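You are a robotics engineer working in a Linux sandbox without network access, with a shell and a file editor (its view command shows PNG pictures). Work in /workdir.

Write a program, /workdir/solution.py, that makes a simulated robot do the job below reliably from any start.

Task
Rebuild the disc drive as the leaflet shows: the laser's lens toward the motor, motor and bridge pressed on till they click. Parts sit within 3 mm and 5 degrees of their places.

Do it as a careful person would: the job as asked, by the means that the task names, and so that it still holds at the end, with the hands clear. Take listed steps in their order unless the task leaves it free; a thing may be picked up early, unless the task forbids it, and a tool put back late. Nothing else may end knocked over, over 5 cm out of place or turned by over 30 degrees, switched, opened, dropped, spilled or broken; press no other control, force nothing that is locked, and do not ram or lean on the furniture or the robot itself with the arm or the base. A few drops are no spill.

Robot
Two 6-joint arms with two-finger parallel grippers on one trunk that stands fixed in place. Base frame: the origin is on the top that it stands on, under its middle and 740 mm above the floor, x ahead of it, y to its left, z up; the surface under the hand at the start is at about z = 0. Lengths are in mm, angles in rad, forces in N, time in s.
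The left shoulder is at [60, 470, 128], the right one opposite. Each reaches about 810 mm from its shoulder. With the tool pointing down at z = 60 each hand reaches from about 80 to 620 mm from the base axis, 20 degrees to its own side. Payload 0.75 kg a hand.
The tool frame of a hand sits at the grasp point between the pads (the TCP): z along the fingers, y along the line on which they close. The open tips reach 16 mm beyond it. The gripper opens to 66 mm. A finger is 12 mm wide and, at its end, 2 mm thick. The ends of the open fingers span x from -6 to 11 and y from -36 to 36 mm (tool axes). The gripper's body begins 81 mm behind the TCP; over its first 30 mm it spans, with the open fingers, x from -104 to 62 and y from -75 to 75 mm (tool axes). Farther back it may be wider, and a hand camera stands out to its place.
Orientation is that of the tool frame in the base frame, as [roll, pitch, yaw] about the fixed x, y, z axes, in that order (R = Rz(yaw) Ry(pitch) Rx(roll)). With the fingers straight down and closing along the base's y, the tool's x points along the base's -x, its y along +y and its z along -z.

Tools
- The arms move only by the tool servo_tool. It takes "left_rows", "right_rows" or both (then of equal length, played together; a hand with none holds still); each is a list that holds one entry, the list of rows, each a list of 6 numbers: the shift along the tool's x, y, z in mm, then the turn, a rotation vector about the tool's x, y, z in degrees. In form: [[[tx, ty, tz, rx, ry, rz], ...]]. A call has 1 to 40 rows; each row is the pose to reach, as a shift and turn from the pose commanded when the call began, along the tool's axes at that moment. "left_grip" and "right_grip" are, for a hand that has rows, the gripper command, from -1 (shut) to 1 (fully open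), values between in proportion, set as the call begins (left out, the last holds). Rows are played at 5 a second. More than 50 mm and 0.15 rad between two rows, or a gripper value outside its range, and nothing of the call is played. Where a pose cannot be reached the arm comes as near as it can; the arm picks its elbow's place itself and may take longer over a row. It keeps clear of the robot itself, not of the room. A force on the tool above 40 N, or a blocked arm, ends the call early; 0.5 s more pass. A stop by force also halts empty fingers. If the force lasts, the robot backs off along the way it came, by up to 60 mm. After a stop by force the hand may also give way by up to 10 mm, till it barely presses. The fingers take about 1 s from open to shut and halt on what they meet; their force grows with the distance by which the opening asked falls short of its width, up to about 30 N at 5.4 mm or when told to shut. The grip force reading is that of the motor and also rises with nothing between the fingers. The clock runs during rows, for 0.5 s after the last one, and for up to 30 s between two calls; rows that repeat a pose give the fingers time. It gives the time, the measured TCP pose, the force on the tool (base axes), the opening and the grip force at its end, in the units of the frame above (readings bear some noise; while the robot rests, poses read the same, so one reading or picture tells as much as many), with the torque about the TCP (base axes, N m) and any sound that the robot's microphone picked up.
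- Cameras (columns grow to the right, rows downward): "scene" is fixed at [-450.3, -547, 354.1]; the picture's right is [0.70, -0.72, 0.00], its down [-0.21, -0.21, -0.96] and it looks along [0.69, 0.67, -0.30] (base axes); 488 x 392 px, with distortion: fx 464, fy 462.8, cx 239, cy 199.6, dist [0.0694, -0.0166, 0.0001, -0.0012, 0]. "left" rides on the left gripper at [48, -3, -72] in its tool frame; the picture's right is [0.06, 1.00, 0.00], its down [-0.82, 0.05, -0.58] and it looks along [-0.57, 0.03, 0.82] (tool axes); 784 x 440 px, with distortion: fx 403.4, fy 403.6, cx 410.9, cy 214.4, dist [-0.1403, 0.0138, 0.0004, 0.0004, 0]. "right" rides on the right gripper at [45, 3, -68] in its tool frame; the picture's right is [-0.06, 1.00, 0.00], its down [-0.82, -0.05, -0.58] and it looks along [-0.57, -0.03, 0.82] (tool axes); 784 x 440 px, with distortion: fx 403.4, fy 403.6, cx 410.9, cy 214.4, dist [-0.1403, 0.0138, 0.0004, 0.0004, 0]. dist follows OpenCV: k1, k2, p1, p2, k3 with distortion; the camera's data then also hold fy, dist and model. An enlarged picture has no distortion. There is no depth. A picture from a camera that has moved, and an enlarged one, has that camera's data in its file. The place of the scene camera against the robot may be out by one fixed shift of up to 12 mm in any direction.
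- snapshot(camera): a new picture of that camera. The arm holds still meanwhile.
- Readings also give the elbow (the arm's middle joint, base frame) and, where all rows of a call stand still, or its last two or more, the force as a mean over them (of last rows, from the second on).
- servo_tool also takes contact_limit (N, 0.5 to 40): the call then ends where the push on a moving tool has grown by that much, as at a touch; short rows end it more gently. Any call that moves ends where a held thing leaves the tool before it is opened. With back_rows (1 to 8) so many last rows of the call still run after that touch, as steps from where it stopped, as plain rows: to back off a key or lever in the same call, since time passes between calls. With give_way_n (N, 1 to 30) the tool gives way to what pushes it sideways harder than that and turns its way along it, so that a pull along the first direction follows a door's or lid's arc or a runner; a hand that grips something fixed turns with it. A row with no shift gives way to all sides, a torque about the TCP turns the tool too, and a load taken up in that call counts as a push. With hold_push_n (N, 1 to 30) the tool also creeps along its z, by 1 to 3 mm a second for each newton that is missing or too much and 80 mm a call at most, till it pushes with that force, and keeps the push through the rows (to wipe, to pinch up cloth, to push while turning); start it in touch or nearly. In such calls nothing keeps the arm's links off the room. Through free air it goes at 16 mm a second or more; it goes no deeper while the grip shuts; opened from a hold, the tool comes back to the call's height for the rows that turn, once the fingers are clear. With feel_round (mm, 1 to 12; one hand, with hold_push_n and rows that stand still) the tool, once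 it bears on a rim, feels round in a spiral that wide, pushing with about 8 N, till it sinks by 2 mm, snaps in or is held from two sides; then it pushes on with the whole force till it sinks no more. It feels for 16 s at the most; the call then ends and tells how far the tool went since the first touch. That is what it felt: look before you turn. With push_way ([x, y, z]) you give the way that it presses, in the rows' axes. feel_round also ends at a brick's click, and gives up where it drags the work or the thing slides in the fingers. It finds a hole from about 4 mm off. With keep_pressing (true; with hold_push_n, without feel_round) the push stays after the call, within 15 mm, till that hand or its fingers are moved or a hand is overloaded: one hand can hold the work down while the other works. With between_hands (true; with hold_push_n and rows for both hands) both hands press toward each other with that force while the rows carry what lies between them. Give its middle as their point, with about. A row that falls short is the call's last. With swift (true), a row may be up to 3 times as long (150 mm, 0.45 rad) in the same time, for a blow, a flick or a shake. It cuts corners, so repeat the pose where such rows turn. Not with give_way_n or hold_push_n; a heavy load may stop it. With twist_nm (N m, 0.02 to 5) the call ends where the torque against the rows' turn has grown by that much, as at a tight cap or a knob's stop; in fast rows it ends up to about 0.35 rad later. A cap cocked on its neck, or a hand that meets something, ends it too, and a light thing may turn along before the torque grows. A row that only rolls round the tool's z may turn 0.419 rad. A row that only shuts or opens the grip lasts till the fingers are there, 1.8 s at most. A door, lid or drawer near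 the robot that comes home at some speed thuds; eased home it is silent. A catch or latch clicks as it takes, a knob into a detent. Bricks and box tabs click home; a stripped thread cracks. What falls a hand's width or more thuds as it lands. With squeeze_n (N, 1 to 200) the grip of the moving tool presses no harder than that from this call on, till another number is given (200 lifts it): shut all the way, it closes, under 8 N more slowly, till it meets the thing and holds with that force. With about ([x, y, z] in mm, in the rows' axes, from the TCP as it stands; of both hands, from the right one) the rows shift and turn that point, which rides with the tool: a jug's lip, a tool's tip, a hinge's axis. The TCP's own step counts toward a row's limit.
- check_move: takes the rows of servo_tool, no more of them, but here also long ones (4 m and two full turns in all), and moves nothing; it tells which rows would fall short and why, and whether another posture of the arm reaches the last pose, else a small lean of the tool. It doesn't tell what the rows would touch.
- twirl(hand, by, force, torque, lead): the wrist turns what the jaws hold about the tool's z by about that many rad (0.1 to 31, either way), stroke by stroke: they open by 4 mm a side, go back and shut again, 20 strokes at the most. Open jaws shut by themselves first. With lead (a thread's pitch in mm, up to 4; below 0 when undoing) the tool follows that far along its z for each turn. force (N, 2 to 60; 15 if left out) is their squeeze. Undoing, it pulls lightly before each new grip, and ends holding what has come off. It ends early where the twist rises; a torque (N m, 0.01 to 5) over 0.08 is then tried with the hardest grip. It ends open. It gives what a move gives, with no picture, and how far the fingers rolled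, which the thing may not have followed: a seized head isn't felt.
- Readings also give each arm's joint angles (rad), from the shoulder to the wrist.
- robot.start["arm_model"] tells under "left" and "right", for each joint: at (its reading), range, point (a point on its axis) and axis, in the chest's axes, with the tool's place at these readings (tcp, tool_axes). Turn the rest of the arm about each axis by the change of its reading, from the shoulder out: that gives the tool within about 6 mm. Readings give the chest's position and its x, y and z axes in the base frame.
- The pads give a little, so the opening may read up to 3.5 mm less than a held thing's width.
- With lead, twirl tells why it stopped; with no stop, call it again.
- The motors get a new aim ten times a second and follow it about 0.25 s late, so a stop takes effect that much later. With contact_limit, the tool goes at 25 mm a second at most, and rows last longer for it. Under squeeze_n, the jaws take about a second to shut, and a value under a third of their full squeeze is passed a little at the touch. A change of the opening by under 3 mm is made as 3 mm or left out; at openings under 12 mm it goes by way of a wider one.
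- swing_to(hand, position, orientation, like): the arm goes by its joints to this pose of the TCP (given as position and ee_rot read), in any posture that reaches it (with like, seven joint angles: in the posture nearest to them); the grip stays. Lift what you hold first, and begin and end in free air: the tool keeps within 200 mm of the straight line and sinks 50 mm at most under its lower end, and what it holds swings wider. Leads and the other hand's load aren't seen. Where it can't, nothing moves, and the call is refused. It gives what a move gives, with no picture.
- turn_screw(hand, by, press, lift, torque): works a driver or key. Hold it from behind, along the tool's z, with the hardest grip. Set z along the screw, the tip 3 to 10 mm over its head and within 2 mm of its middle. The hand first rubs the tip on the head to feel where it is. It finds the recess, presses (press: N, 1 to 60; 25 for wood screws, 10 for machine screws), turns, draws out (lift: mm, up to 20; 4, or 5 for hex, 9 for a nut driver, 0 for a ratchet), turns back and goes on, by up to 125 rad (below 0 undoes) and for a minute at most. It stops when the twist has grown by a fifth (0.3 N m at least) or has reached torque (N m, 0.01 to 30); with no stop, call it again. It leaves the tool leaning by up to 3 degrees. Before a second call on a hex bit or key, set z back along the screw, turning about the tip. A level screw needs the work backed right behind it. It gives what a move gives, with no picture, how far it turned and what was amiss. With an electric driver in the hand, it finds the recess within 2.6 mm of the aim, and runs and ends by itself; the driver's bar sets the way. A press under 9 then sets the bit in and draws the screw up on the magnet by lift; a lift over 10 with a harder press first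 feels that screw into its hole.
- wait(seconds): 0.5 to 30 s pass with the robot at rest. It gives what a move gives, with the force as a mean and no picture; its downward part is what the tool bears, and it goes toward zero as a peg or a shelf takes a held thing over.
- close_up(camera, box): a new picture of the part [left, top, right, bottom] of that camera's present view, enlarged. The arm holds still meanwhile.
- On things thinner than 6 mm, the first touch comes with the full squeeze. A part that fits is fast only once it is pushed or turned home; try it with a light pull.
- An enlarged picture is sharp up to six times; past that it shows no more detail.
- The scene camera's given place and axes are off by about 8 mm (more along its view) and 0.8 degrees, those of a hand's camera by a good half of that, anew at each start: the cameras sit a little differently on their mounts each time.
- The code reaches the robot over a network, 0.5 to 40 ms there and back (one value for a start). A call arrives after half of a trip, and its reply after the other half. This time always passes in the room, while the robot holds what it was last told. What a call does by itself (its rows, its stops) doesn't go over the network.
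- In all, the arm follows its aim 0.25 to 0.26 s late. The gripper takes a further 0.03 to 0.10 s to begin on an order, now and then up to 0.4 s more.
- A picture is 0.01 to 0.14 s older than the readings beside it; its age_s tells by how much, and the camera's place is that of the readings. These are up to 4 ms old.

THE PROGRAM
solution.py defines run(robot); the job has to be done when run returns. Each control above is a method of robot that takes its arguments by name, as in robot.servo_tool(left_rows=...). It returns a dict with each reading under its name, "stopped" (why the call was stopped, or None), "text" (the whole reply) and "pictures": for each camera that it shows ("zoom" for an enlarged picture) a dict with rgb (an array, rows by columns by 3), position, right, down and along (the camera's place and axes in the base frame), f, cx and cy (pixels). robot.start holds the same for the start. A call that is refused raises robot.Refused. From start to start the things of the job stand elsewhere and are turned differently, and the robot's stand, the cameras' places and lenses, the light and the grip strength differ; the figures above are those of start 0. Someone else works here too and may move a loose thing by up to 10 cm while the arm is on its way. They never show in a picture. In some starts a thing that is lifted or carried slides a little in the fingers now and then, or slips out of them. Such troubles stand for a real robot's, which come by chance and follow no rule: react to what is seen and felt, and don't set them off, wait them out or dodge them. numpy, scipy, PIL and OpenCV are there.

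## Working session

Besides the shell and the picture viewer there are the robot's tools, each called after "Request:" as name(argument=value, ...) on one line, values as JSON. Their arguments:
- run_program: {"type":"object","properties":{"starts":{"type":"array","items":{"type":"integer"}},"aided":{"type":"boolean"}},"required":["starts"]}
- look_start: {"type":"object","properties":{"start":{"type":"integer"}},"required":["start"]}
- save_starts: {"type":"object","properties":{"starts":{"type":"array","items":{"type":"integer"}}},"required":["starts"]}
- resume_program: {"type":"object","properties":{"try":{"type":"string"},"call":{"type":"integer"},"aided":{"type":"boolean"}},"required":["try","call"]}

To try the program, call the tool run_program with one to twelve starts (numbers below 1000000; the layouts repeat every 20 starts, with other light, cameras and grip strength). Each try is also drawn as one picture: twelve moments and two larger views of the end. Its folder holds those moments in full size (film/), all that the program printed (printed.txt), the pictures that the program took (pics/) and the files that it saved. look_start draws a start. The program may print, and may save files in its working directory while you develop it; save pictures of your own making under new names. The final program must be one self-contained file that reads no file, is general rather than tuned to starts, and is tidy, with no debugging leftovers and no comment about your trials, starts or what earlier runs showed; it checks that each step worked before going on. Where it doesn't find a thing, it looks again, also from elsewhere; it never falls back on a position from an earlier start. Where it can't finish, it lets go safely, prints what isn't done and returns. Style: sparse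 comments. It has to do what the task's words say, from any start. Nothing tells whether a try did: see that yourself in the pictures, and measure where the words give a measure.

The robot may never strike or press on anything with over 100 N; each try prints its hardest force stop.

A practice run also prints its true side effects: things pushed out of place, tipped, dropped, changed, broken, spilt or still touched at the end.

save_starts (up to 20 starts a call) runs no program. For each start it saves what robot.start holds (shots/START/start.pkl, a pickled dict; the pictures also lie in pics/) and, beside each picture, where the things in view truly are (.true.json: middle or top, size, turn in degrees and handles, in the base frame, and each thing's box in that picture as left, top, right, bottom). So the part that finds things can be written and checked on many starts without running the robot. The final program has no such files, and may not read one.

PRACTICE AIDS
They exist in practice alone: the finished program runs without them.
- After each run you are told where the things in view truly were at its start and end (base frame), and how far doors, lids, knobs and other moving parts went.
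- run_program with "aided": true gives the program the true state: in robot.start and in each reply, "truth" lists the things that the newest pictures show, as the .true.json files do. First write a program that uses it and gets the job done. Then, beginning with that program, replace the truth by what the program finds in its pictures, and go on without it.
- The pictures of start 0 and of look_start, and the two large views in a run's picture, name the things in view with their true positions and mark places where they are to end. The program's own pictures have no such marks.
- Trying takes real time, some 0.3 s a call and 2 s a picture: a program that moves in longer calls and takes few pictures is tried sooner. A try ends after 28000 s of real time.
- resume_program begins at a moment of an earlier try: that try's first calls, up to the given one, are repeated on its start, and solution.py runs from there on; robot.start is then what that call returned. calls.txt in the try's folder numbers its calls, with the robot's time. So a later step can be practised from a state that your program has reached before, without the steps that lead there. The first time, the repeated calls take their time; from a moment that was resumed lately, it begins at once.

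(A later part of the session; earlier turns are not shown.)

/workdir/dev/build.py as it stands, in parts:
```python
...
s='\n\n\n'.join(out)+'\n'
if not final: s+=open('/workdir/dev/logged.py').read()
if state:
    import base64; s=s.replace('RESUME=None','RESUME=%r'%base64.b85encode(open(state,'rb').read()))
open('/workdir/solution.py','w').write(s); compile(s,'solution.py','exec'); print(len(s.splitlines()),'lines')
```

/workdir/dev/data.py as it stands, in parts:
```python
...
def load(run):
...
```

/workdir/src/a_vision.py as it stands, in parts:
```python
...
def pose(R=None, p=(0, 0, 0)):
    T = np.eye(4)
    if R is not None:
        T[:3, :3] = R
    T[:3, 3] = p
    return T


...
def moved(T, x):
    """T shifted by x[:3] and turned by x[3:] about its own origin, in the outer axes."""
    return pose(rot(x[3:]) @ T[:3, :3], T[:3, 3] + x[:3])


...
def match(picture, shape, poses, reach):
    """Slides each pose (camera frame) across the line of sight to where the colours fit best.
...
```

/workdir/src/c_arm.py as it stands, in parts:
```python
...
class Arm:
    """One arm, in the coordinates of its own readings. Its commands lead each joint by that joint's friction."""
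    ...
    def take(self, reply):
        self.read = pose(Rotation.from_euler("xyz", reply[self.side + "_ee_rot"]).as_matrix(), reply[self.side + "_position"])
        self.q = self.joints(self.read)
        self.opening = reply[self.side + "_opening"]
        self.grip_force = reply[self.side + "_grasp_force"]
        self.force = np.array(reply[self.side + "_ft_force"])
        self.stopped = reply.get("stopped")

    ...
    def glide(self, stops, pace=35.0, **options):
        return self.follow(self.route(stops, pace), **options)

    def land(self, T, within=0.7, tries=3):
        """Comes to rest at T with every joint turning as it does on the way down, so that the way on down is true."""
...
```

```bash
cd /workdir; cat > dev/x_feel.py <<'EOF'
def run(robot):
    side=SIDE
    a=Arm(robot,side)
    top=a.read.copy()
    way=np.array(WAY)/np.linalg.norm(WAY)
    down=top[:3,:3]@way
    print('down',down.round(3))
    for off in OFFS:
        T=moved(top,np.r_[off[0],off[1],0,0,0,np.radians(off[2])])
        a.land(T); s=a.read.copy()
        t0=robot.wait(seconds=0.5)['time_s']
        r=robot.servo_tool(**{side+'_rows':[[[0.0]*6]*NR]},hold_push_n=PUSH,feel_round=ROUND,push_way=way.tolist())
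        a.take(r); d=a.read[:3,3]-top[:3,3]
        print(off,'start',(s[:3,3]-top[:3,3]).round(1),'end',(d-down*(d@down)).round(1),'sunk %.1f'%(d@down),'F',a.force,'t %.1f'%(r['time_s']-t0),r['stopped'],r.get('heard'),'open',a.opening)
        print('   ',[l for l in r['text'].split('\n') if not l.startswith(('left','right','chest','time'))])
        print('   keys',[k for k in r if not k.startswith(('left','right','chest'))], {k:v for k,v in r.items() if not k.startswith(('left','right','chest','pic','text'))})
        a.command=a.read
        a.glide([pose(a.read[:3,:3],a.read[:3,3]-down*(d@down+3))],5.0)
EOF
cat > dev/mk_x.py <<'EOF'
import sys,re,pickle
run,call,side=sys.argv[1],int(sys.argv[2]),sys.argv[3]
L=pickle.load(open('/workdir/runs/%s/log.pkl'%run,'rb'))
way=L[call+1][1][side+'_rows'][0][-1][:3]
s=open('/workdir/src/a_vision.py').read()+re.sub(r'^from a_v.*\n','',open('/workdir/src/c_arm.py').read(),flags=re.M)
s+='\nSIDE=%r\nWAY=%r\n%s\n'%(side,way,sys.argv[4])+open('/workdir/dev/'+(sys.argv[5] if len(sys.argv)>5 else 'x_feel.py')).read()
open('/workdir/solution.py','w').write(s); print(way)
EOF
python3 dev/mk_x.py 015_start113 469 left "NR=5;PUSH=8;ROUND=3;OFFS=[(0,0,0),(1.5,0,0),(0,2,0),(-2,-2,0),(1,0,0.5),(-1,0,-0.5)]"; sed -n 468,472p runs/015_start113/calls.txt | cut -c1-200
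```

```text
[-0.5588, -0.0043, 11.9866]
468 694.2 s servo_tool
469 694.2 s snapshot
470 696.8 s servo_tool
471 696.8 s snapshot
472 699.0 s servo_tool
```

Request:
resume_program(try="015_start113", call=469)

```text
start 113: the program ran to its end; ended at 805 s after 33 calls; force stops 0; side effects: dd bridge is still touched; picture: runs/016_start113/film.png
truly, at the start (base frame, mm): rubber damper middle [251.0, -202.0, 14.0], turned -74.0 degrees; rubber damper middle [133.0, -168.0, 14.0], turned -68.0 degrees; rubber damper middle [169.0, -234.0, 14.0], turned 12.0 degrees; rubber damper middle [150.0, -322.0, 14.0], turned 146.0 degrees; laser deck middle [225.0, 208.0, 22.0], turned -90.0 degrees; laser block middle [224.0, -352.0, 16.0], turned -72.0 degrees; large gear middle [410.0, -110.0, 17.0], turned 167.0 degrees; small gear middle [321.0, -318.0, 17.0], turned 76.0 degrees; disc clamp middle [174.0, 148.0, 19.0], turned -71.0 degrees; spindle motor middle [443.0, -285.0, 13.0], turned -85.0 degrees; clamp bridge middle [360.0, 198.0, 22.0], turned -90.0 degrees; drive chassis middle [275.0, -22.0, 34.0], turned -90.0 degrees; drive board middle [275.0, -22.0, 8.0], turned -90.0 degrees; drive leaflet middle [549.0, -32.0, 133.0], turned -91.0 degrees; yellow cloth middle [349.0, -513.0, 26.0], its own corners [[350.0, -531.0, 1.0], [341.0, -408.0, 1.0], [327.0, -593.0, 15.0], [370.0, -627.0, 1.0]], 20% lying open
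truly, at the end (base frame, mm): rubber damper middle [227.0, -19.0, 17.0], turned -13.0 degrees; laser deck middle [276.0, 0.0, 28.0], turned -90.0 degrees; laser block middle [301.0, 0.0, 34.0], turned -90.0 degrees; large gear middle [229.0, -67.0, 20.0], turned 119.0 degrees; disc clamp middle [174.0, 148.0, 19.0], turned -71.0 degrees; spindle motor middle [256.0, 0.0, 37.0], turned 33.0 degrees; clamp bridge middle [255.0, -19.0, 67.0], turned -92.0 degrees; drive chassis middle [275.0, -22.0, 34.0], turned -90.0 degrees; drive board middle [275.0, -22.0, 8.0], turned -90.0 degrees; yellow cloth middle [349.0, -513.0, 26.0], its own corners [[350.0, -531.0, 1.0], [341.0, -408.0, 1.0], [327.0, -593.0, 15.0], [370.0, -627.0, 1.0]], 20% lying open; drive leaflet middle [549.0, -32.0, 133.0], turned -91.0 degrees; red power plug middle [290.0, -700.0, 7.0], turned -90.0 degrees
row 5 (left hand): it sank and bears again, or is held from two sides; the commanded pose is now the measured one', 'time_s': 750.6, 'the left tool went since the first touch': [-0.9, -0.2, -4.0], 'stopped in row 5 (left hand)': 'it sank and bears again, or is held from two sides; the commanded pose is now the measured one'}
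(-2, -2, 0) start [-2.3 -2.5  0. ] end [-2.2  1.5  0. ] sunk 8.3 F [-2.3  5.3 -2.4] t 5.7 stopped in row 5 (left hand): it sank and bears again, or is held from two sides; the commanded pose is now the measured one None open 39.3
    ['the left tool went since the first touch: [-0.1, 3.9, -7.8]', 'stopped in row 5 (left hand): it sank and bears again, or is held from two sides; the commanded pose is now the measured one']
   keys ['stopped', 'text', 'time_s', 'the left tool went since the first touch', 'stopped in row 5 (left hand)', 'pictures'] {'stopped': 'stopped in row 5 (left hand): it sank and bears again, or is held from two sides; the commanded pose is now the measured one', 'time_s': 762.5, 'the left tool went since the first touch': [-0.1, 3.9, -7.8], 'stopped in row 5 (left hand)': 'it sank and bears again, or is held from two sides; the commanded pose is now the measured one'}
(1, 0, 0.5) start [1.6 0.3 1.2] end [0.9 1.1 0. ] sunk 5.1 F [-3.1  9.2 -0.9] t 11.1 stopped in row 5 (left hand): it sank and bears again, or is held from two sides; the commanded pose is now the measured one None open 39.3
    ['the left tool went since the first touch: [-0.8, 0.6, -4.0]', 'stopped in row 5 (left hand): it sank and bears again, or is held from two sides; the commanded pose is now the measured one']
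   keys ['stopped', 'text', 'time_s', 'the left tool went since the first touch', 'stopped in row 5 (left hand)', 'pictures'] {'stopped': 'stopped in row 5 (left hand): it sank and bears again, or is held from two sides; the commanded pose is now the measured one', 'time_s': 781.6, 'the left tool went since the first touch': [-0.8, 0.6, -4.0], 'stopped in row 5 (left hand)': 'it sank and bears again, or is held from two sides; the commanded pose is now the measured one'}
(-1, 0, -0.5) start [-1.  -0.2 -0.1] end [-2.   1.2  0. ] sunk 10.1 F [-2.7  5.7  6. ] t 17.7 None None open 39.3
    ['the left tool went since the first touch: [-0.6, 1.5, -1.7]']
   keys ['stopped', 'text', 'time_s', 'the left tool went since the first touch', 'pictures'] {'stopped': None, 'time_s': 803.6, 'the left tool went since the first touch': [-0.6, 1.5, -1.7]}
```

```bash
cd /workdir; grep -v "keys" runs/016_start113/printed.txt | cut -c1-190
```

```text
down [-0.004  0.005 -1.   ]
(0, 0, 0) start [-0.3 -0.5 -2.3] end [-2.3  1.6  0. ] sunk 9.8 F [-3.3  6.4 -1.4] t 5.7 stopped in row 5 (left hand): it sank and bears again, or is held from two sides; the commanded pose i
    ['the left tool went since the first touch: [-1.9, 2.1, -7.2]', 'stopped in row 5 (left hand): it sank and bears again, or is held from two sides; the commanded pose is now the measured 
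(1.5, 0, 0) start [ 0.4 -0.7  4.4] end [-2.4  1.8  0. ] sunk 10.8 F [-2.1  5.5 -1.1] t 14.6 stopped in row 5 (left hand): it sank and bears again, or is held from two sides; the commanded po
    ['the left tool went since the first touch: [-3.2, 3.4, -8.5]', 'stopped in row 5 (left hand): it sank and bears again, or is held from two sides; the commanded pose is now the measured 
(0, 2, 0) start [-0.6  1.6 -1.1] end [-1.5  0.2  0. ] sunk 11.2 F [ 1.4 -6.2  6.2] t 14.0 stopped in row 5 (left hand): it sank and bears again, or is held from two sides; the commanded pose
    ['the left tool went since the first touch: [-0.9, -0.2, -4.0]', 'stopped in row 5 (left hand): it sank and bears again, or is held from two sides; the commanded pose is now the measured
(-2, -2, 0) start [-2.3 -2.5  0. ] end [-2.2  1.5  0. ] sunk 8.3 F [-2.3  5.3 -2.4] t 5.7 stopped in row 5 (left hand): it sank and bears again, or is held from two sides; the commanded pose
    ['the left tool went since the first touch: [-0.1, 3.9, -7.8]', 'stopped in row 5 (left hand): it sank and bears again, or is held from two sides; the commanded pose is now the measured 
(1, 0, 0.5) start [1.6 0.3 1.2] end [0.9 1.1 0. ] sunk 5.1 F [-3.1  9.2 -0.9] t 11.1 stopped in row 5 (left hand): it sank and bears again, or is held from two sides; the commanded pose is n
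    ['the left tool went since the first touch: [-0.8, 0.6, -4.0]', 'stopped in row 5 (left hand): it sank and bears again, or is held from two sides; the commanded pose is now the measured 
(-1, 0, -0.5) start [-1.  -0.2 -0.1] end [-2.   1.2  0. ] sunk 10.1 F [-2.7  5.7  6. ] t 17.7 None None open 39.3
    ['the left tool went since the first touch: [-0.6, 1.5, -1.7]']
```

```bash
cd /workdir/dev; cat t_ov.py; cat rp.py; cat common.py 2>/dev/null | head -60; ls
```

```text
"""t_ov.py kind scale run:call ... overlays of noted fits"""
from rp import *
quiet()
kind=[k for k in KINDS if k.name.startswith(sys.argv[1])][0]; s=int(sys.argv[2]); out=[]; C={}
for a in sys.argv[3:]:
    run,c=a.split(':')
    if run not in C: C[run]=views(run)
    log,P,N=C[run]
    for n in N:
        if n[1]==int(c) and n[2]==kind.name:
            q=pic(P[n[1]]); q.covered[:]=False
            im=draw(q,kind.shape,n[3],s=s,crop=14); im=np.ascontiguousarray(im); cv2.putText(im,c,(5,20),0,0.6,(0,255,255),2); out.append(im)
mont(out,3,'../view/a.png')
"""replays the Hands of a job run; gives views by call number"""
from bundle import *
import pickle,glob,time
from g_job import *
import d_hand,e_world,os
def quiet():
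    d_hand.note=lambda *a:None; e_world.note=d_hand.note
def views(run):
    """views as saved by the run itself"""
    log,P=load(run); d=glob.glob(f'/workdir/runs/{run}*')[0]; N=pickle.load(open(d+'/notes.pkl','rb'))
    return log,{p['call']:p for p in P.values()},N
class Fake:
    def __init__(s,run):
        s.log,s.P,s.N=views(run); s.start=dict(s.log[0][2]); d=glob.glob(f'/workdir/runs/{run}*')[0]
        s.start['pictures']={c:{**p,'rgb':cv2.imread(f'{d}/pics/000_{c}.png')[:,:,::-1].copy()} for c,p in s.start['pictures'].items()}
    def snapshot(s,camera):
        p=s.P[s.n]; return {'pictures':{camera:{**p,'rgb':cv2.imread(p['file'])[:,:,::-1].copy()}}}
def replay(run,calls,side=None):
    F=Fake(run); H={h:Hand(F,h) for h in('left','right')}; out={}
    for n in sorted(F.P):
        if n>max(calls): break
        h=H[F.P[n]['hand']]
        if side and h.side!=side: continue
        if n in calls or len(h.sightings)<6:
            F.n=n; h.take(F.P[n]['read']); v=h.look(); v.mount=h.mount; v.opening=h.opening
            if n in calls: out[n]=v
    return out,F
base.py
build.py
bundle.py
ch_fit.pkl
ch_init.pkl
cm.py
cmds.py
collect.py
data.py
deckv.pkl
e1.py
ed.py
fing3.pkl
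fit_deck.py
kin.py
lagfit.py
logged.py
mk_x.py
mont.py
old
p.sh
parts.pkl
refit.py
replay.py
rp.py
self.pkl
stiff.py
survey.py
t1.py
t2.py
t3.py
t4.py
t_arm.py
t_arm2.py
t_base.py
t_br.py
t_bv.py
t_c.py
t_chk.py
t_deck.py
t_first.py
t_hop.py
t_ins.py
t_ov.py
t_plan.py
t_see.py
t_see2.py
t_self.py
t_self2.py
t_self3.py
t_self4.py
t_stats.py
t_v.py
trace.py
v1.pkl
views.pkl
x_feel.py
```

```bash
cd /workdir/dev; python3 t_ov.py laser 3 015_start108:306 015_start108:309 015_start108:313 015_start108:323 015_start108:325 015_start108:372
```

```text
(no output)
```

View /workdir/view/a.png

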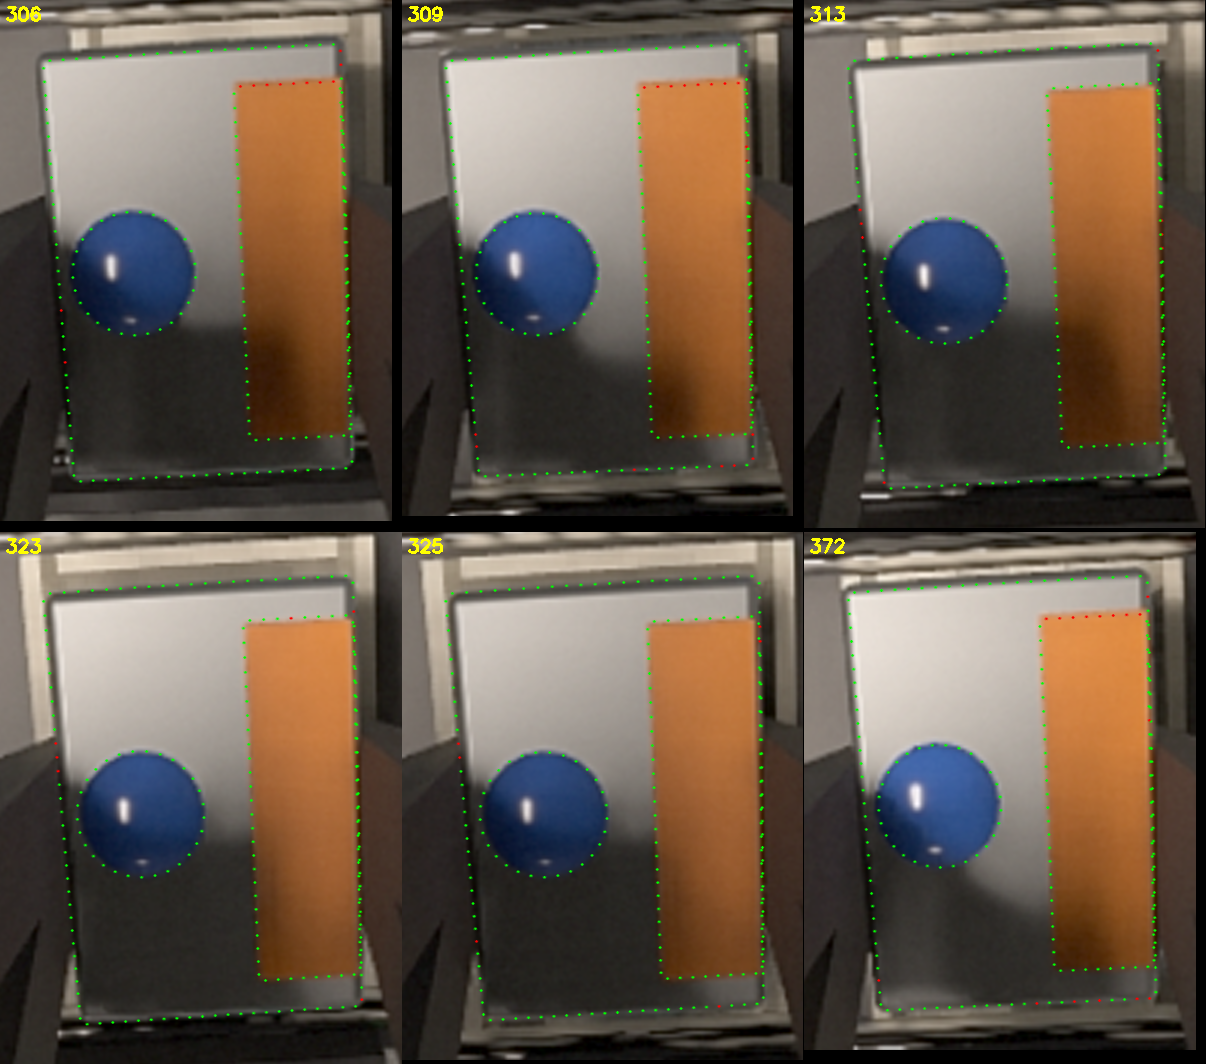

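```bash
cd /workdir; python3 - <<'EOF'
import glob,re,numpy as np
for d in sorted(glob.glob('runs/015*')+glob.glob('runs/014*')):
    if '107' in d: continue
    first=False
    for l in open(d+'/printed.txt'):
        if ' gripped' in l: first=True
        m=re.match(r'(\d+) in hand (.*) score (\S+) m (\S+) n (\d+) change \[(.*)\] open (\S+)',l)
        if m:
            c=np.array(m[6].split(),float)
            if (np.abs(c[:3]).max()>(3.5 if first else 2.6) or np.abs(c[3:5]).max()>5) : print(d[-3:],m[1],m[2],m[3],c,m[7],'first' if first else '')
            first=False
EOF
```

```text
105 168 small gear 0.68 [ 11.2  -0.6 -13.5  -5.2  99.2  -7.2] 12.2 
100 146 damper 0.68 [-0.7 -0.3  7.5  0.1  6.6 -0.2] 11.3 first
100 347 laser block 0.84 [ 3.  -0.1 -5.7  0.3  3.8  0.3] 30.8 first
103 86 damper 0.85 [ 1.1 -0.3 -1.5  1.6  9.6 -4.7] 13.0 
103 88 damper 0.84 [ 0.1  0.  -1.2 -0.  -7.6 -0.1] 12.8 
106 132 damper 0.76 [-1.  -0.8  3.   1.2  3.   5.5] 11.8 
106 138 damper 0.73 [-1.4  0.4 -0.6 -2.3 -9.  -9.3] 12.9 
108 72 damper 0.67 [-1.1 -0.7 -0.3  1.9 -7.5 -5.8] 12.2 
108 131 damper 0.75 [ 1.1 -0.6 -1.5  0.4  6.2 -2.7] 12.6 
108 455 laser block 0.86 [ 2.3  0.1 -2.9 -0.3  2.9 -0.3] 20.9 
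108 459 laser block 0.83 [-3.2 -0.4  2.3  1.4 -7.1  0.7] 20.9 
108 475 laser block 0.85 [-1.1 -0.1 -1.   0.5 -5.4  0. ] 20.9 
108 479 laser block 0.82 [ 1.1  0.4  0.8 -1.3  5.1 -0.4] 20.9 
108 483 laser block 0.83 [ 1.8 -0.4 -2.7  1.1  1.5  0.1] 20.9 
108 501 laser block 0.86 [ 2.2 -0.1 -2.7  0.1  2.9 -0.1] 20.9 
108 507 laser block 0.86 [-3.  -0.2  3.   0.8 -5.6  0.7] 20.9 
108 565 laser block 0.81 [ 0.1  0.2 -4.  -0.5  1.2  0. ] 20.9 first
108 571 laser block 0.84 [ 2.6 -0.  -1.6 -0.1  5.9 -0.3] 20.9 
108 599 laser block 0.82 [-1.2  0.4 -6.7 -1.5 -8.3 -0.2] 20.9 first
108 601 laser block 0.79 [ 0.9  0.1  1.9 -0.2  5.9 -0.6] 20.9 
108 605 laser block 0.80 [-1.2  0.2 -3.8 -1.1 -9.8  0.1] 20.9 
108 611 laser block 0.83 [ 0.8 -0.   4.1  0.5  8.6 -0.3] 20.9 
111 209 deck 0.87 [-0.9  0.1  6.3 -0.5  1.   0.1] 55.2 first
111 261 laser block 0.75 [ 1.6  0.  -3.6  0.2 -0.7  0.3] 30.8 first
113 103 damper 0.70 [ 1.4 -0.  -0.8 -0.  10.3  1.4] 11.9 
113 134 damper 0.68 [ 1.1 -0.1 -1.5  0.   5.8 -0.2] 11.9 
113 200 damper 0.72 [ 0.9  0.1 -0.6 -0.9  6.5  1.1] 11.9 
113 498 bridge 0.83 [ 0.1 -0.   3.   0.1 -0.1 -0. ] 39.3 
113 529 bridge 0.82 [ 0.1  0.   2.9  0.1 -0.  -0. ] 39.3 
113 547 bridge 0.81 [ 0.1  0.   2.9 -0.1 -0.1 -0. ] 38.9 
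```

```bash
cd /workdir/dev; cat collect.py refit.py t_v.py; grep -n "def load" -A22 bundle.py; grep -n "def pic" -A8 *.py | head -20; grep -n "def draw" -A18 base.py; nproc
```

```text
"""views of parts at inspect / hand / seat moments -> views.pkl"""
from rp import *
import re
quiet()
out=[]
for run in sys.argv[1:]:
    d=glob.glob(f'/workdir/runs/{run}*')[0]; items={}
    for l in open(d+'/printed.txt'):
        m=re.match(r'(\d+) (inspect|verify) ([a-z ]+?) \[(.*?)\] yaw (\S+) tilt (\S+) q (\S+)',l)
        if m and m[3] in('motor','laser block','bridge','disc clamp') and float(m[7])>0.2:
            items[int(m[1])]=(m[2],m[3],pose(spin(float(m[5])),np.array(m[4].split(),float)),float(m[6]))
    if not items: continue
    V,F=replay(run,sorted(items)); N=F.N
    def keep(v):
        p=v.picture; p._slopes=None; p.tone=None; return p
    for n,v in V.items():
        how,name,T,tl=items[n]; out.append(dict(run=run,call=n,how=how,kind=name,pic=keep(v),C=v.camera,T=T,tilt=tl,anchored=v.anchored)); print(run,n,how,name,T[:3,3],tl,v.anchored)
    last=None
    for n in N:
        if n[0]=='hand' and n[2] in('motor','laser block','bridge','disc clamp') and n[2]!=last:
            last=n[2]; h=Hand(F,F.P[n[1]]['hand']); h.mount=n[6]; h.opening=n[7]; F.n=n[1]
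            p=Picture(F.snapshot(h.side)['pictures'][h.side]); p.covered=h._cover(p); p.balance(h.cast); p.tone=None
            out.append(dict(run=run,call=n[1],how='hand',kind=n[2],pic=p,C=n[4],T=n[4]@n[3],mount=n[6],opening=n[7])); print(run,n[1],'hand',n[2])
old=pickle.load(open('views.pkl','rb')) if os.path.exists('views.pkl') else []
pickle.dump([o for o in old if o['run'] not in sys.argv[1:]]+out,open('views.pkl','wb'))
from t_v import *
quiet()
def bundle2(make,th,free,vs,scales=(2.5,1.8,1.8,1.8)):
    """vs: dict(pic,T,guess,prior,others)"""
    th=dict(th); th0=dict(th); nf=len(free)
    for scale in scales:
        for it in range(2):
            shp=make(th); alt=[make({**th,k:th[k]+0.002}) for k in free]
            S=np.eye(nf)*1.0; g=1.0*np.array([th[k]-th0[k] for k in free]); keep=[]
            for v in vs:
                T=v['Tc']; o=Outline(v['pic'],shp,T,v['others']); o.seek(T,scale+2); r,w,J=o.misfit(T,scale); eye=inv(T)[:3,3]
                sc=w.mean(); w=w/max(1,len(w)/100)
                Jt=np.zeros((len(r),nf)); n0=len(shp.edges(eye)[0])
                for j,a in enumerate(alt):
                    Pa=a.edges(eye)[0]
                    if len(Pa)==n0: Jt[:,j]=(J[:,:3]*((Pa[o.index]-o.P)@T[:3,:3].T)).sum(1)/0.002
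                A=J.T@(J*w[:,None])+v['prior']; B=J.T@(Jt*w[:,None]); b=J.T@(w*r)+v['prior']@gap(T,v['guess']); Ai=np.linalg.inv(A)
                S+=Jt.T@(Jt*w[:,None])-B.T@Ai@B; g+=Jt.T@(w*r)-B.T@Ai@b; keep.append((Ai,B,b,sc))
            d=-np.linalg.solve(S,g) if nf else np.zeros(0)
            for k,x in zip(free,d): th[k]+=x
            for v,(Ai,B,b,_) in zip(vs,keep): v['Tc']=moved(v['Tc'],-Ai@(b+B@d))
    sd=np.sqrt(np.diag(np.linalg.inv(S))) if nf else []
    for v,k in zip(vs,keep):
        M=v['C']@v['Tc']; print(v['run'],v['call'],v['how'],'score %.2f'%k[3],M[:3,3],'tilt %.1f'%tilt(M))
    print(', '.join(f'{k}={th[k]:.2f}({s:.2f})' for k,s in zip(free,sd)))
    return th
def gather(kind,S,level,seat,skip=()):
    vs=[]
    for d in D:
        if d['kind']!=kind.name or d['call'] in skip or (d['how']!='hand' and not d['anchored']): continue
        v=dict(d); ready(v['pic']); back=inv(v['C']); T=v['T'].copy(); v['others']=[]
        if v['how']=='inspect':
            if abs(T[2,3]-level)>3: continue
            ray=T[:3,3]-v['C'][:3,3]; T[:3,3]+=ray*(level-T[2,3])/ray[2]; pr=belief([5,5,0.5],[0.4,0.4,5])
        elif v['how']=='verify':
            T=pose(p=seat); pr=belief([0.6,0.6,0.5],[0.6,0.6,2])
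            if kind in(LASER,MOTOR): v['others']=[(DECK.shape,back@pose(p=(0,22,DECK_LEVEL)),0.0)][:kind is LASER and 0]
        else: pr=belief(5,4)
        v['prior']=turned(pr,back); v['guess']=back@T
        v['Tc']=locate(v['pic'],S,v['guess'],v['prior'],8,v['others'],2,(0,-1.5,1.5)).T; vs.append(v)
    return vs
def show(S,vs,s=3,cols=4,crop=10):
    mont([np.ascontiguousarray(draw(v['pic'],S,v['Tc'],v['others'],s=s,crop=crop))[:880,:620] for v in vs],cols,'../view/a.png')
if sys.argv[1]=='laser':
    def make(t):
        globals().update(t)
        return Shape([(-L,L,-W,W,z0,h,GREY)],[(a0,a1,-ay,ay,h,h+.3,ORANGE),(lx,0,4.4,h,h+.5,BLUE)],[(lx,0,lr,lz)],oblong(a0,a1,-ay,ay,az),1)
    th=dict(L=11,W=16,h=14.3,z0=0.0,a0=2.9,a1=10.6,ay=13.35,az=14.7,lx=-5.1,lr=4.6,lz=15.3)
    vs=gather(LASER,make(th),8,(25,22,DECK_LEVEL+3.75)); th=bundle2(make,th,[k for k in th if k not in('z0',)],vs); show(make(th),vs,cols=3)
if sys.argv[1]=='motor':
    def make(t):
        globals().update(t)
        return Shape([(0,0,r0,0,z1,BRASS),(0,0,r1,z1,z2,DARK)],[(0,0,r2,z2,z3,DARK)],[(0,0,r2,z2+.1)],step=1)
    th=dict(r0=12.7,r1=13.5,r2=7.25,z1=13.9,z2=16.9,z3=17.0)
    vs=gather(MOTOR,make(th),8,(-20,22,DECK_LEVEL+3.75),(314,)); th=bundle2(make,th,[k for k in th if k!='z3'],vs); show(make(th),vs,cols=3)
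if sys.argv[1]=='clamp':
    def make(t):
        globals().update(t)
        return Shape([(0,0,r0,0,z1,WHITE),(0,0,r1,z1,z2,WHITE),(0,0,r2,z2,z3,WHITE)],[(0,0,r3,z3,z3+.3,DARK)],[(0,0,r3,z4)],step=1)
    th=dict(r0=11,r1=15,r2=8.8,r3=6,z1=5.9,z2=8.3,z3=19.7,z4=20.6)
    vs=gather(CLAMP,make(th),8,(0,0,0),(376,393,394)); th=bundle2(make,th,list(th),vs); show(make(th),vs,cols=3)
if sys.argv[1]=='bridge':
    def make(t):
        globals().update(t)
        return Shape([(-W,W,-L,L,0,h,BLUE)]+[(*span(s,ri,W),-rl,rl,h,rt,BLUE) for s in SIDES],rings=[(0,s*py,pr_,h) for s in SIDES],bores=[(0,cy,cr,0,h)],step=1.5)
    th=dict(W=20,L=85,h=6.1,ri=17.8,rl=68,rt=11.2,py=77.6,pr_=3,cy=22.2,cr=11.9)
    vs=gather(BRIDGE,make(th),16,(-20,0,50),(438,441)); th=bundle2(make,th,[k for k in th if k not in('L','py')],vs); show(make(th),vs[1:],s=2,cols=3)
from rp import *
D=pickle.load(open('views.pkl','rb'))
def ready(p):
    p.tone=cv2.GaussianBlur(np.sqrt(p.rgb.astype(np.float32)+20)*20,(0,0),0.7); return p
if __name__=='__main__':
    kind=[k for k in KINDS if k.name.startswith(sys.argv[1])][0]; s=int(sys.argv[2]); out=[]
    for d in D:
        if d['kind']==kind.name and (len(sys.argv)<4 or str(d['call']) in sys.argv[3:]):
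            q=ready(d['pic']); T=inv(d['C'])@d['T']; uv=q.project(apply(T,kind.shape.cloud)); a=np.maximum(uv.min(0)-25,0).astype(int); b=(uv.max(0)+25).astype(int)
            im=cv2.resize((255*(q.rgb[a[1]:b[1],a[0]:b[0],::-1]/255.)**0.8).astype(np.uint8),None,fx=s,fy=s,interpolation=cv2.INTER_CUBIC)
            cv2.putText(im,str(d['call']),(5,20),0,0.6,(0,255,255),2); out.append(im)
    mont(out,3,'../view/a.png')
bundle.py:6:def pic(p):
bundle.py-7-    rgb(p); q=Picture(p)
bundle.py-8-    if not p['zoom']:
bundle.py-9-        m=np.zeros(q.covered.shape,np.uint8); dy=(-18,-25) if p['hand']=='right' else (0,0)
bundle.py-10-        if p['hand']=='right': polys=[[(0,270),(265,148),(283,195),(210,440),(0,440)],[(548,132),(784,225),(784,440),(635,440),(538,180)]]
bundle.py-11-        else: polys=[[(0,185),(282,110),(290,160),(200,440),(0,440)],[(530,124),(784,205),(784,440),(600,440),(520,165)]]
bundle.py-12-        for a in polys: cv2.fillPoly(m,[np.array(a)],1)
bundle.py-13-        q.covered=m>0
bundle.py-14-    return q
2
```

```bash
cd /workdir/dev; cp views.pkl views_old.pkl; rm views.pkl; time python3 collect.py 015_start100 015_start103 015_start104 015_start106 015_start108 015_start109 015_start111 015_start112 015_start113 015_start114 015_start127 2>&1 | grep laser | cut -c1-110; ls -la views.pkl
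```

```text
015_start100 336 inspect laser block [ -63.4 -313.8    3.6] 4.3 True
015_start100 356 inspect laser block [ -31.2 -191.8    8.2] 0.8 True
015_start100 360 inspect laser block [ -31.3 -192.     8.1] 0.8 True
015_start100 381 verify laser block [24.9 21.9 27.5] 0.4 True
015_start100 347 hand laser block
015_start103 316 inspect laser block [  94.5 -325.5    6.4] 0.3 True
015_start103 334 verify laser block [25.2 21.8 26.5] 1.3 True
015_start103 326 hand laser block
015_start104 253 inspect laser block [ -11.2 -293.7    7.3] 0.3 True
015_start104 291 verify laser block [25.9 25.5 29. ] 9.1 True
015_start104 292 inspect laser block [25.7 25.9 29.4] 11.0 True
015_start104 298 inspect laser block [25.5 26.6 29.6] 9.5 True
015_start104 314 verify laser block [25.1 21.6 27.1] 0.4 True
015_start104 263 hand laser block
015_start106 333 inspect laser block [ -66.2 -281.7    8. ] 0.5 True
015_start106 353 verify laser block [24.6 21.  28.4] 0.3 True
015_start106 344 hand laser block
015_start108 296 inspect laser block [ 102.1 -321.2    5.8] 0.1 True
015_start108 344 inspect laser block [ -29.  -206.1    8. ] 0.8 True
015_start108 348 inspect laser block [ -28.9 -205.9    3.9] 0.2 True
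015_start108 406 inspect laser block [ -30.6 -209.1    4. ] 0.2 True
015_start108 410 inspect laser block [ -31.4 -209.1    4.4] 3.6 True
015_start108 435 inspect laser block [ -27.9 -207.1    7.8] 1.0 True
015_start108 439 inspect laser block [ -27.8 -207.     3.9] 0.2 True
015_start108 511 inspect laser block [ -28.1 -206.4    7.9] 0.9 True
015_start108 515 inspect laser block [ -28.2 -206.3    3.9] 0.2 True
015_start108 550 inspect laser block [ -26.7 -205.8    7.6] 0.8 True
015_start108 554 inspect laser block [ -26.1 -205.6    3.8] 0.2 True
015_start108 583 inspect laser block [ -26.7 -207.     7.7] 1.0 True
015_start108 587 inspect laser block [ -26.6 -207.1    3.9] 0.2 True
015_start108 615 inspect laser block [ -30.3 -209.7    4. ] 0.2 True
015_start108 619 inspect laser block [ -31.3 -209.6    4.4] 4.3 True
015_start108 648 verify laser block [25.3 22.  25.9] 3.9 True
015_start108 306 hand laser block
015_start109 275 inspect laser block [ 107.3 -280.4    8.6] 0.6 True
015_start109 317 verify laser block [25.2 22.2 25.3] 2.8 True
015_start109 285 hand laser block
015_start111 252 inspect laser block [ 143.7 -228.1    4.9] 2.0 True
015_start111 269 verify laser block [25.7 23.1 24.9] 2.7 True
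015_start111 261 hand laser block
015_start112 315 inspect laser block [  67.7 -264.4    8.6] 0.4 True
015_start112 334 verify laser block [24.1 22.3 26.5] 0.5 True
015_start112 325 hand laser block
015_start113 412 inspect laser block [ -51.  -329.4    6.4] 0.6 True
015_start113 442 verify laser block [25.3 22.9 25.7] 1.3 True
015_start113 421 hand laser block
015_start114 271 inspect laser block [ 148.6 -296.2    8.9] 0.5 False
015_start114 300 verify laser block [26.  22.9 24.8] 3.6 True
015_start114 282 hand laser block
015_start127 273 inspect laser block [-151.2 -158.9    2.3] 22.3 True
015_start127 286 inspect laser block [ -28.9 -187.3    7.2] 0.3 True
015_start127 290 inspect laser block [ -28.3 -188.     8.2] 0.5 True
015_start127 309 verify laser block [27.  21.1 24.7] 2.9 True
015_start127 282 hand laser block
-rw-r--r-- 1 agent agent 227827599 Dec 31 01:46 views.pkl
real	3m57.603s
user	4m45.813s
sys	0m1.337s
```

```bash
cd /workdir/dev; python3 - <<'EOF'
import pickle
D=pickle.load(open('views.pkl','rb')); pickle.dump(D,open('views_all.pkl','wb'))
pickle.dump([d for d in D if d['kind']=='laser block'],open('views.pkl','wb'))
EOF
python3 t_v.py laser 3 336 348 252 269 261 347 300 316 309
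```

```text
Traceback (most recent call last):
  File "<stdin>", line 2, in <module>
ModuleNotFoundError: No module named 'a_vision'
```

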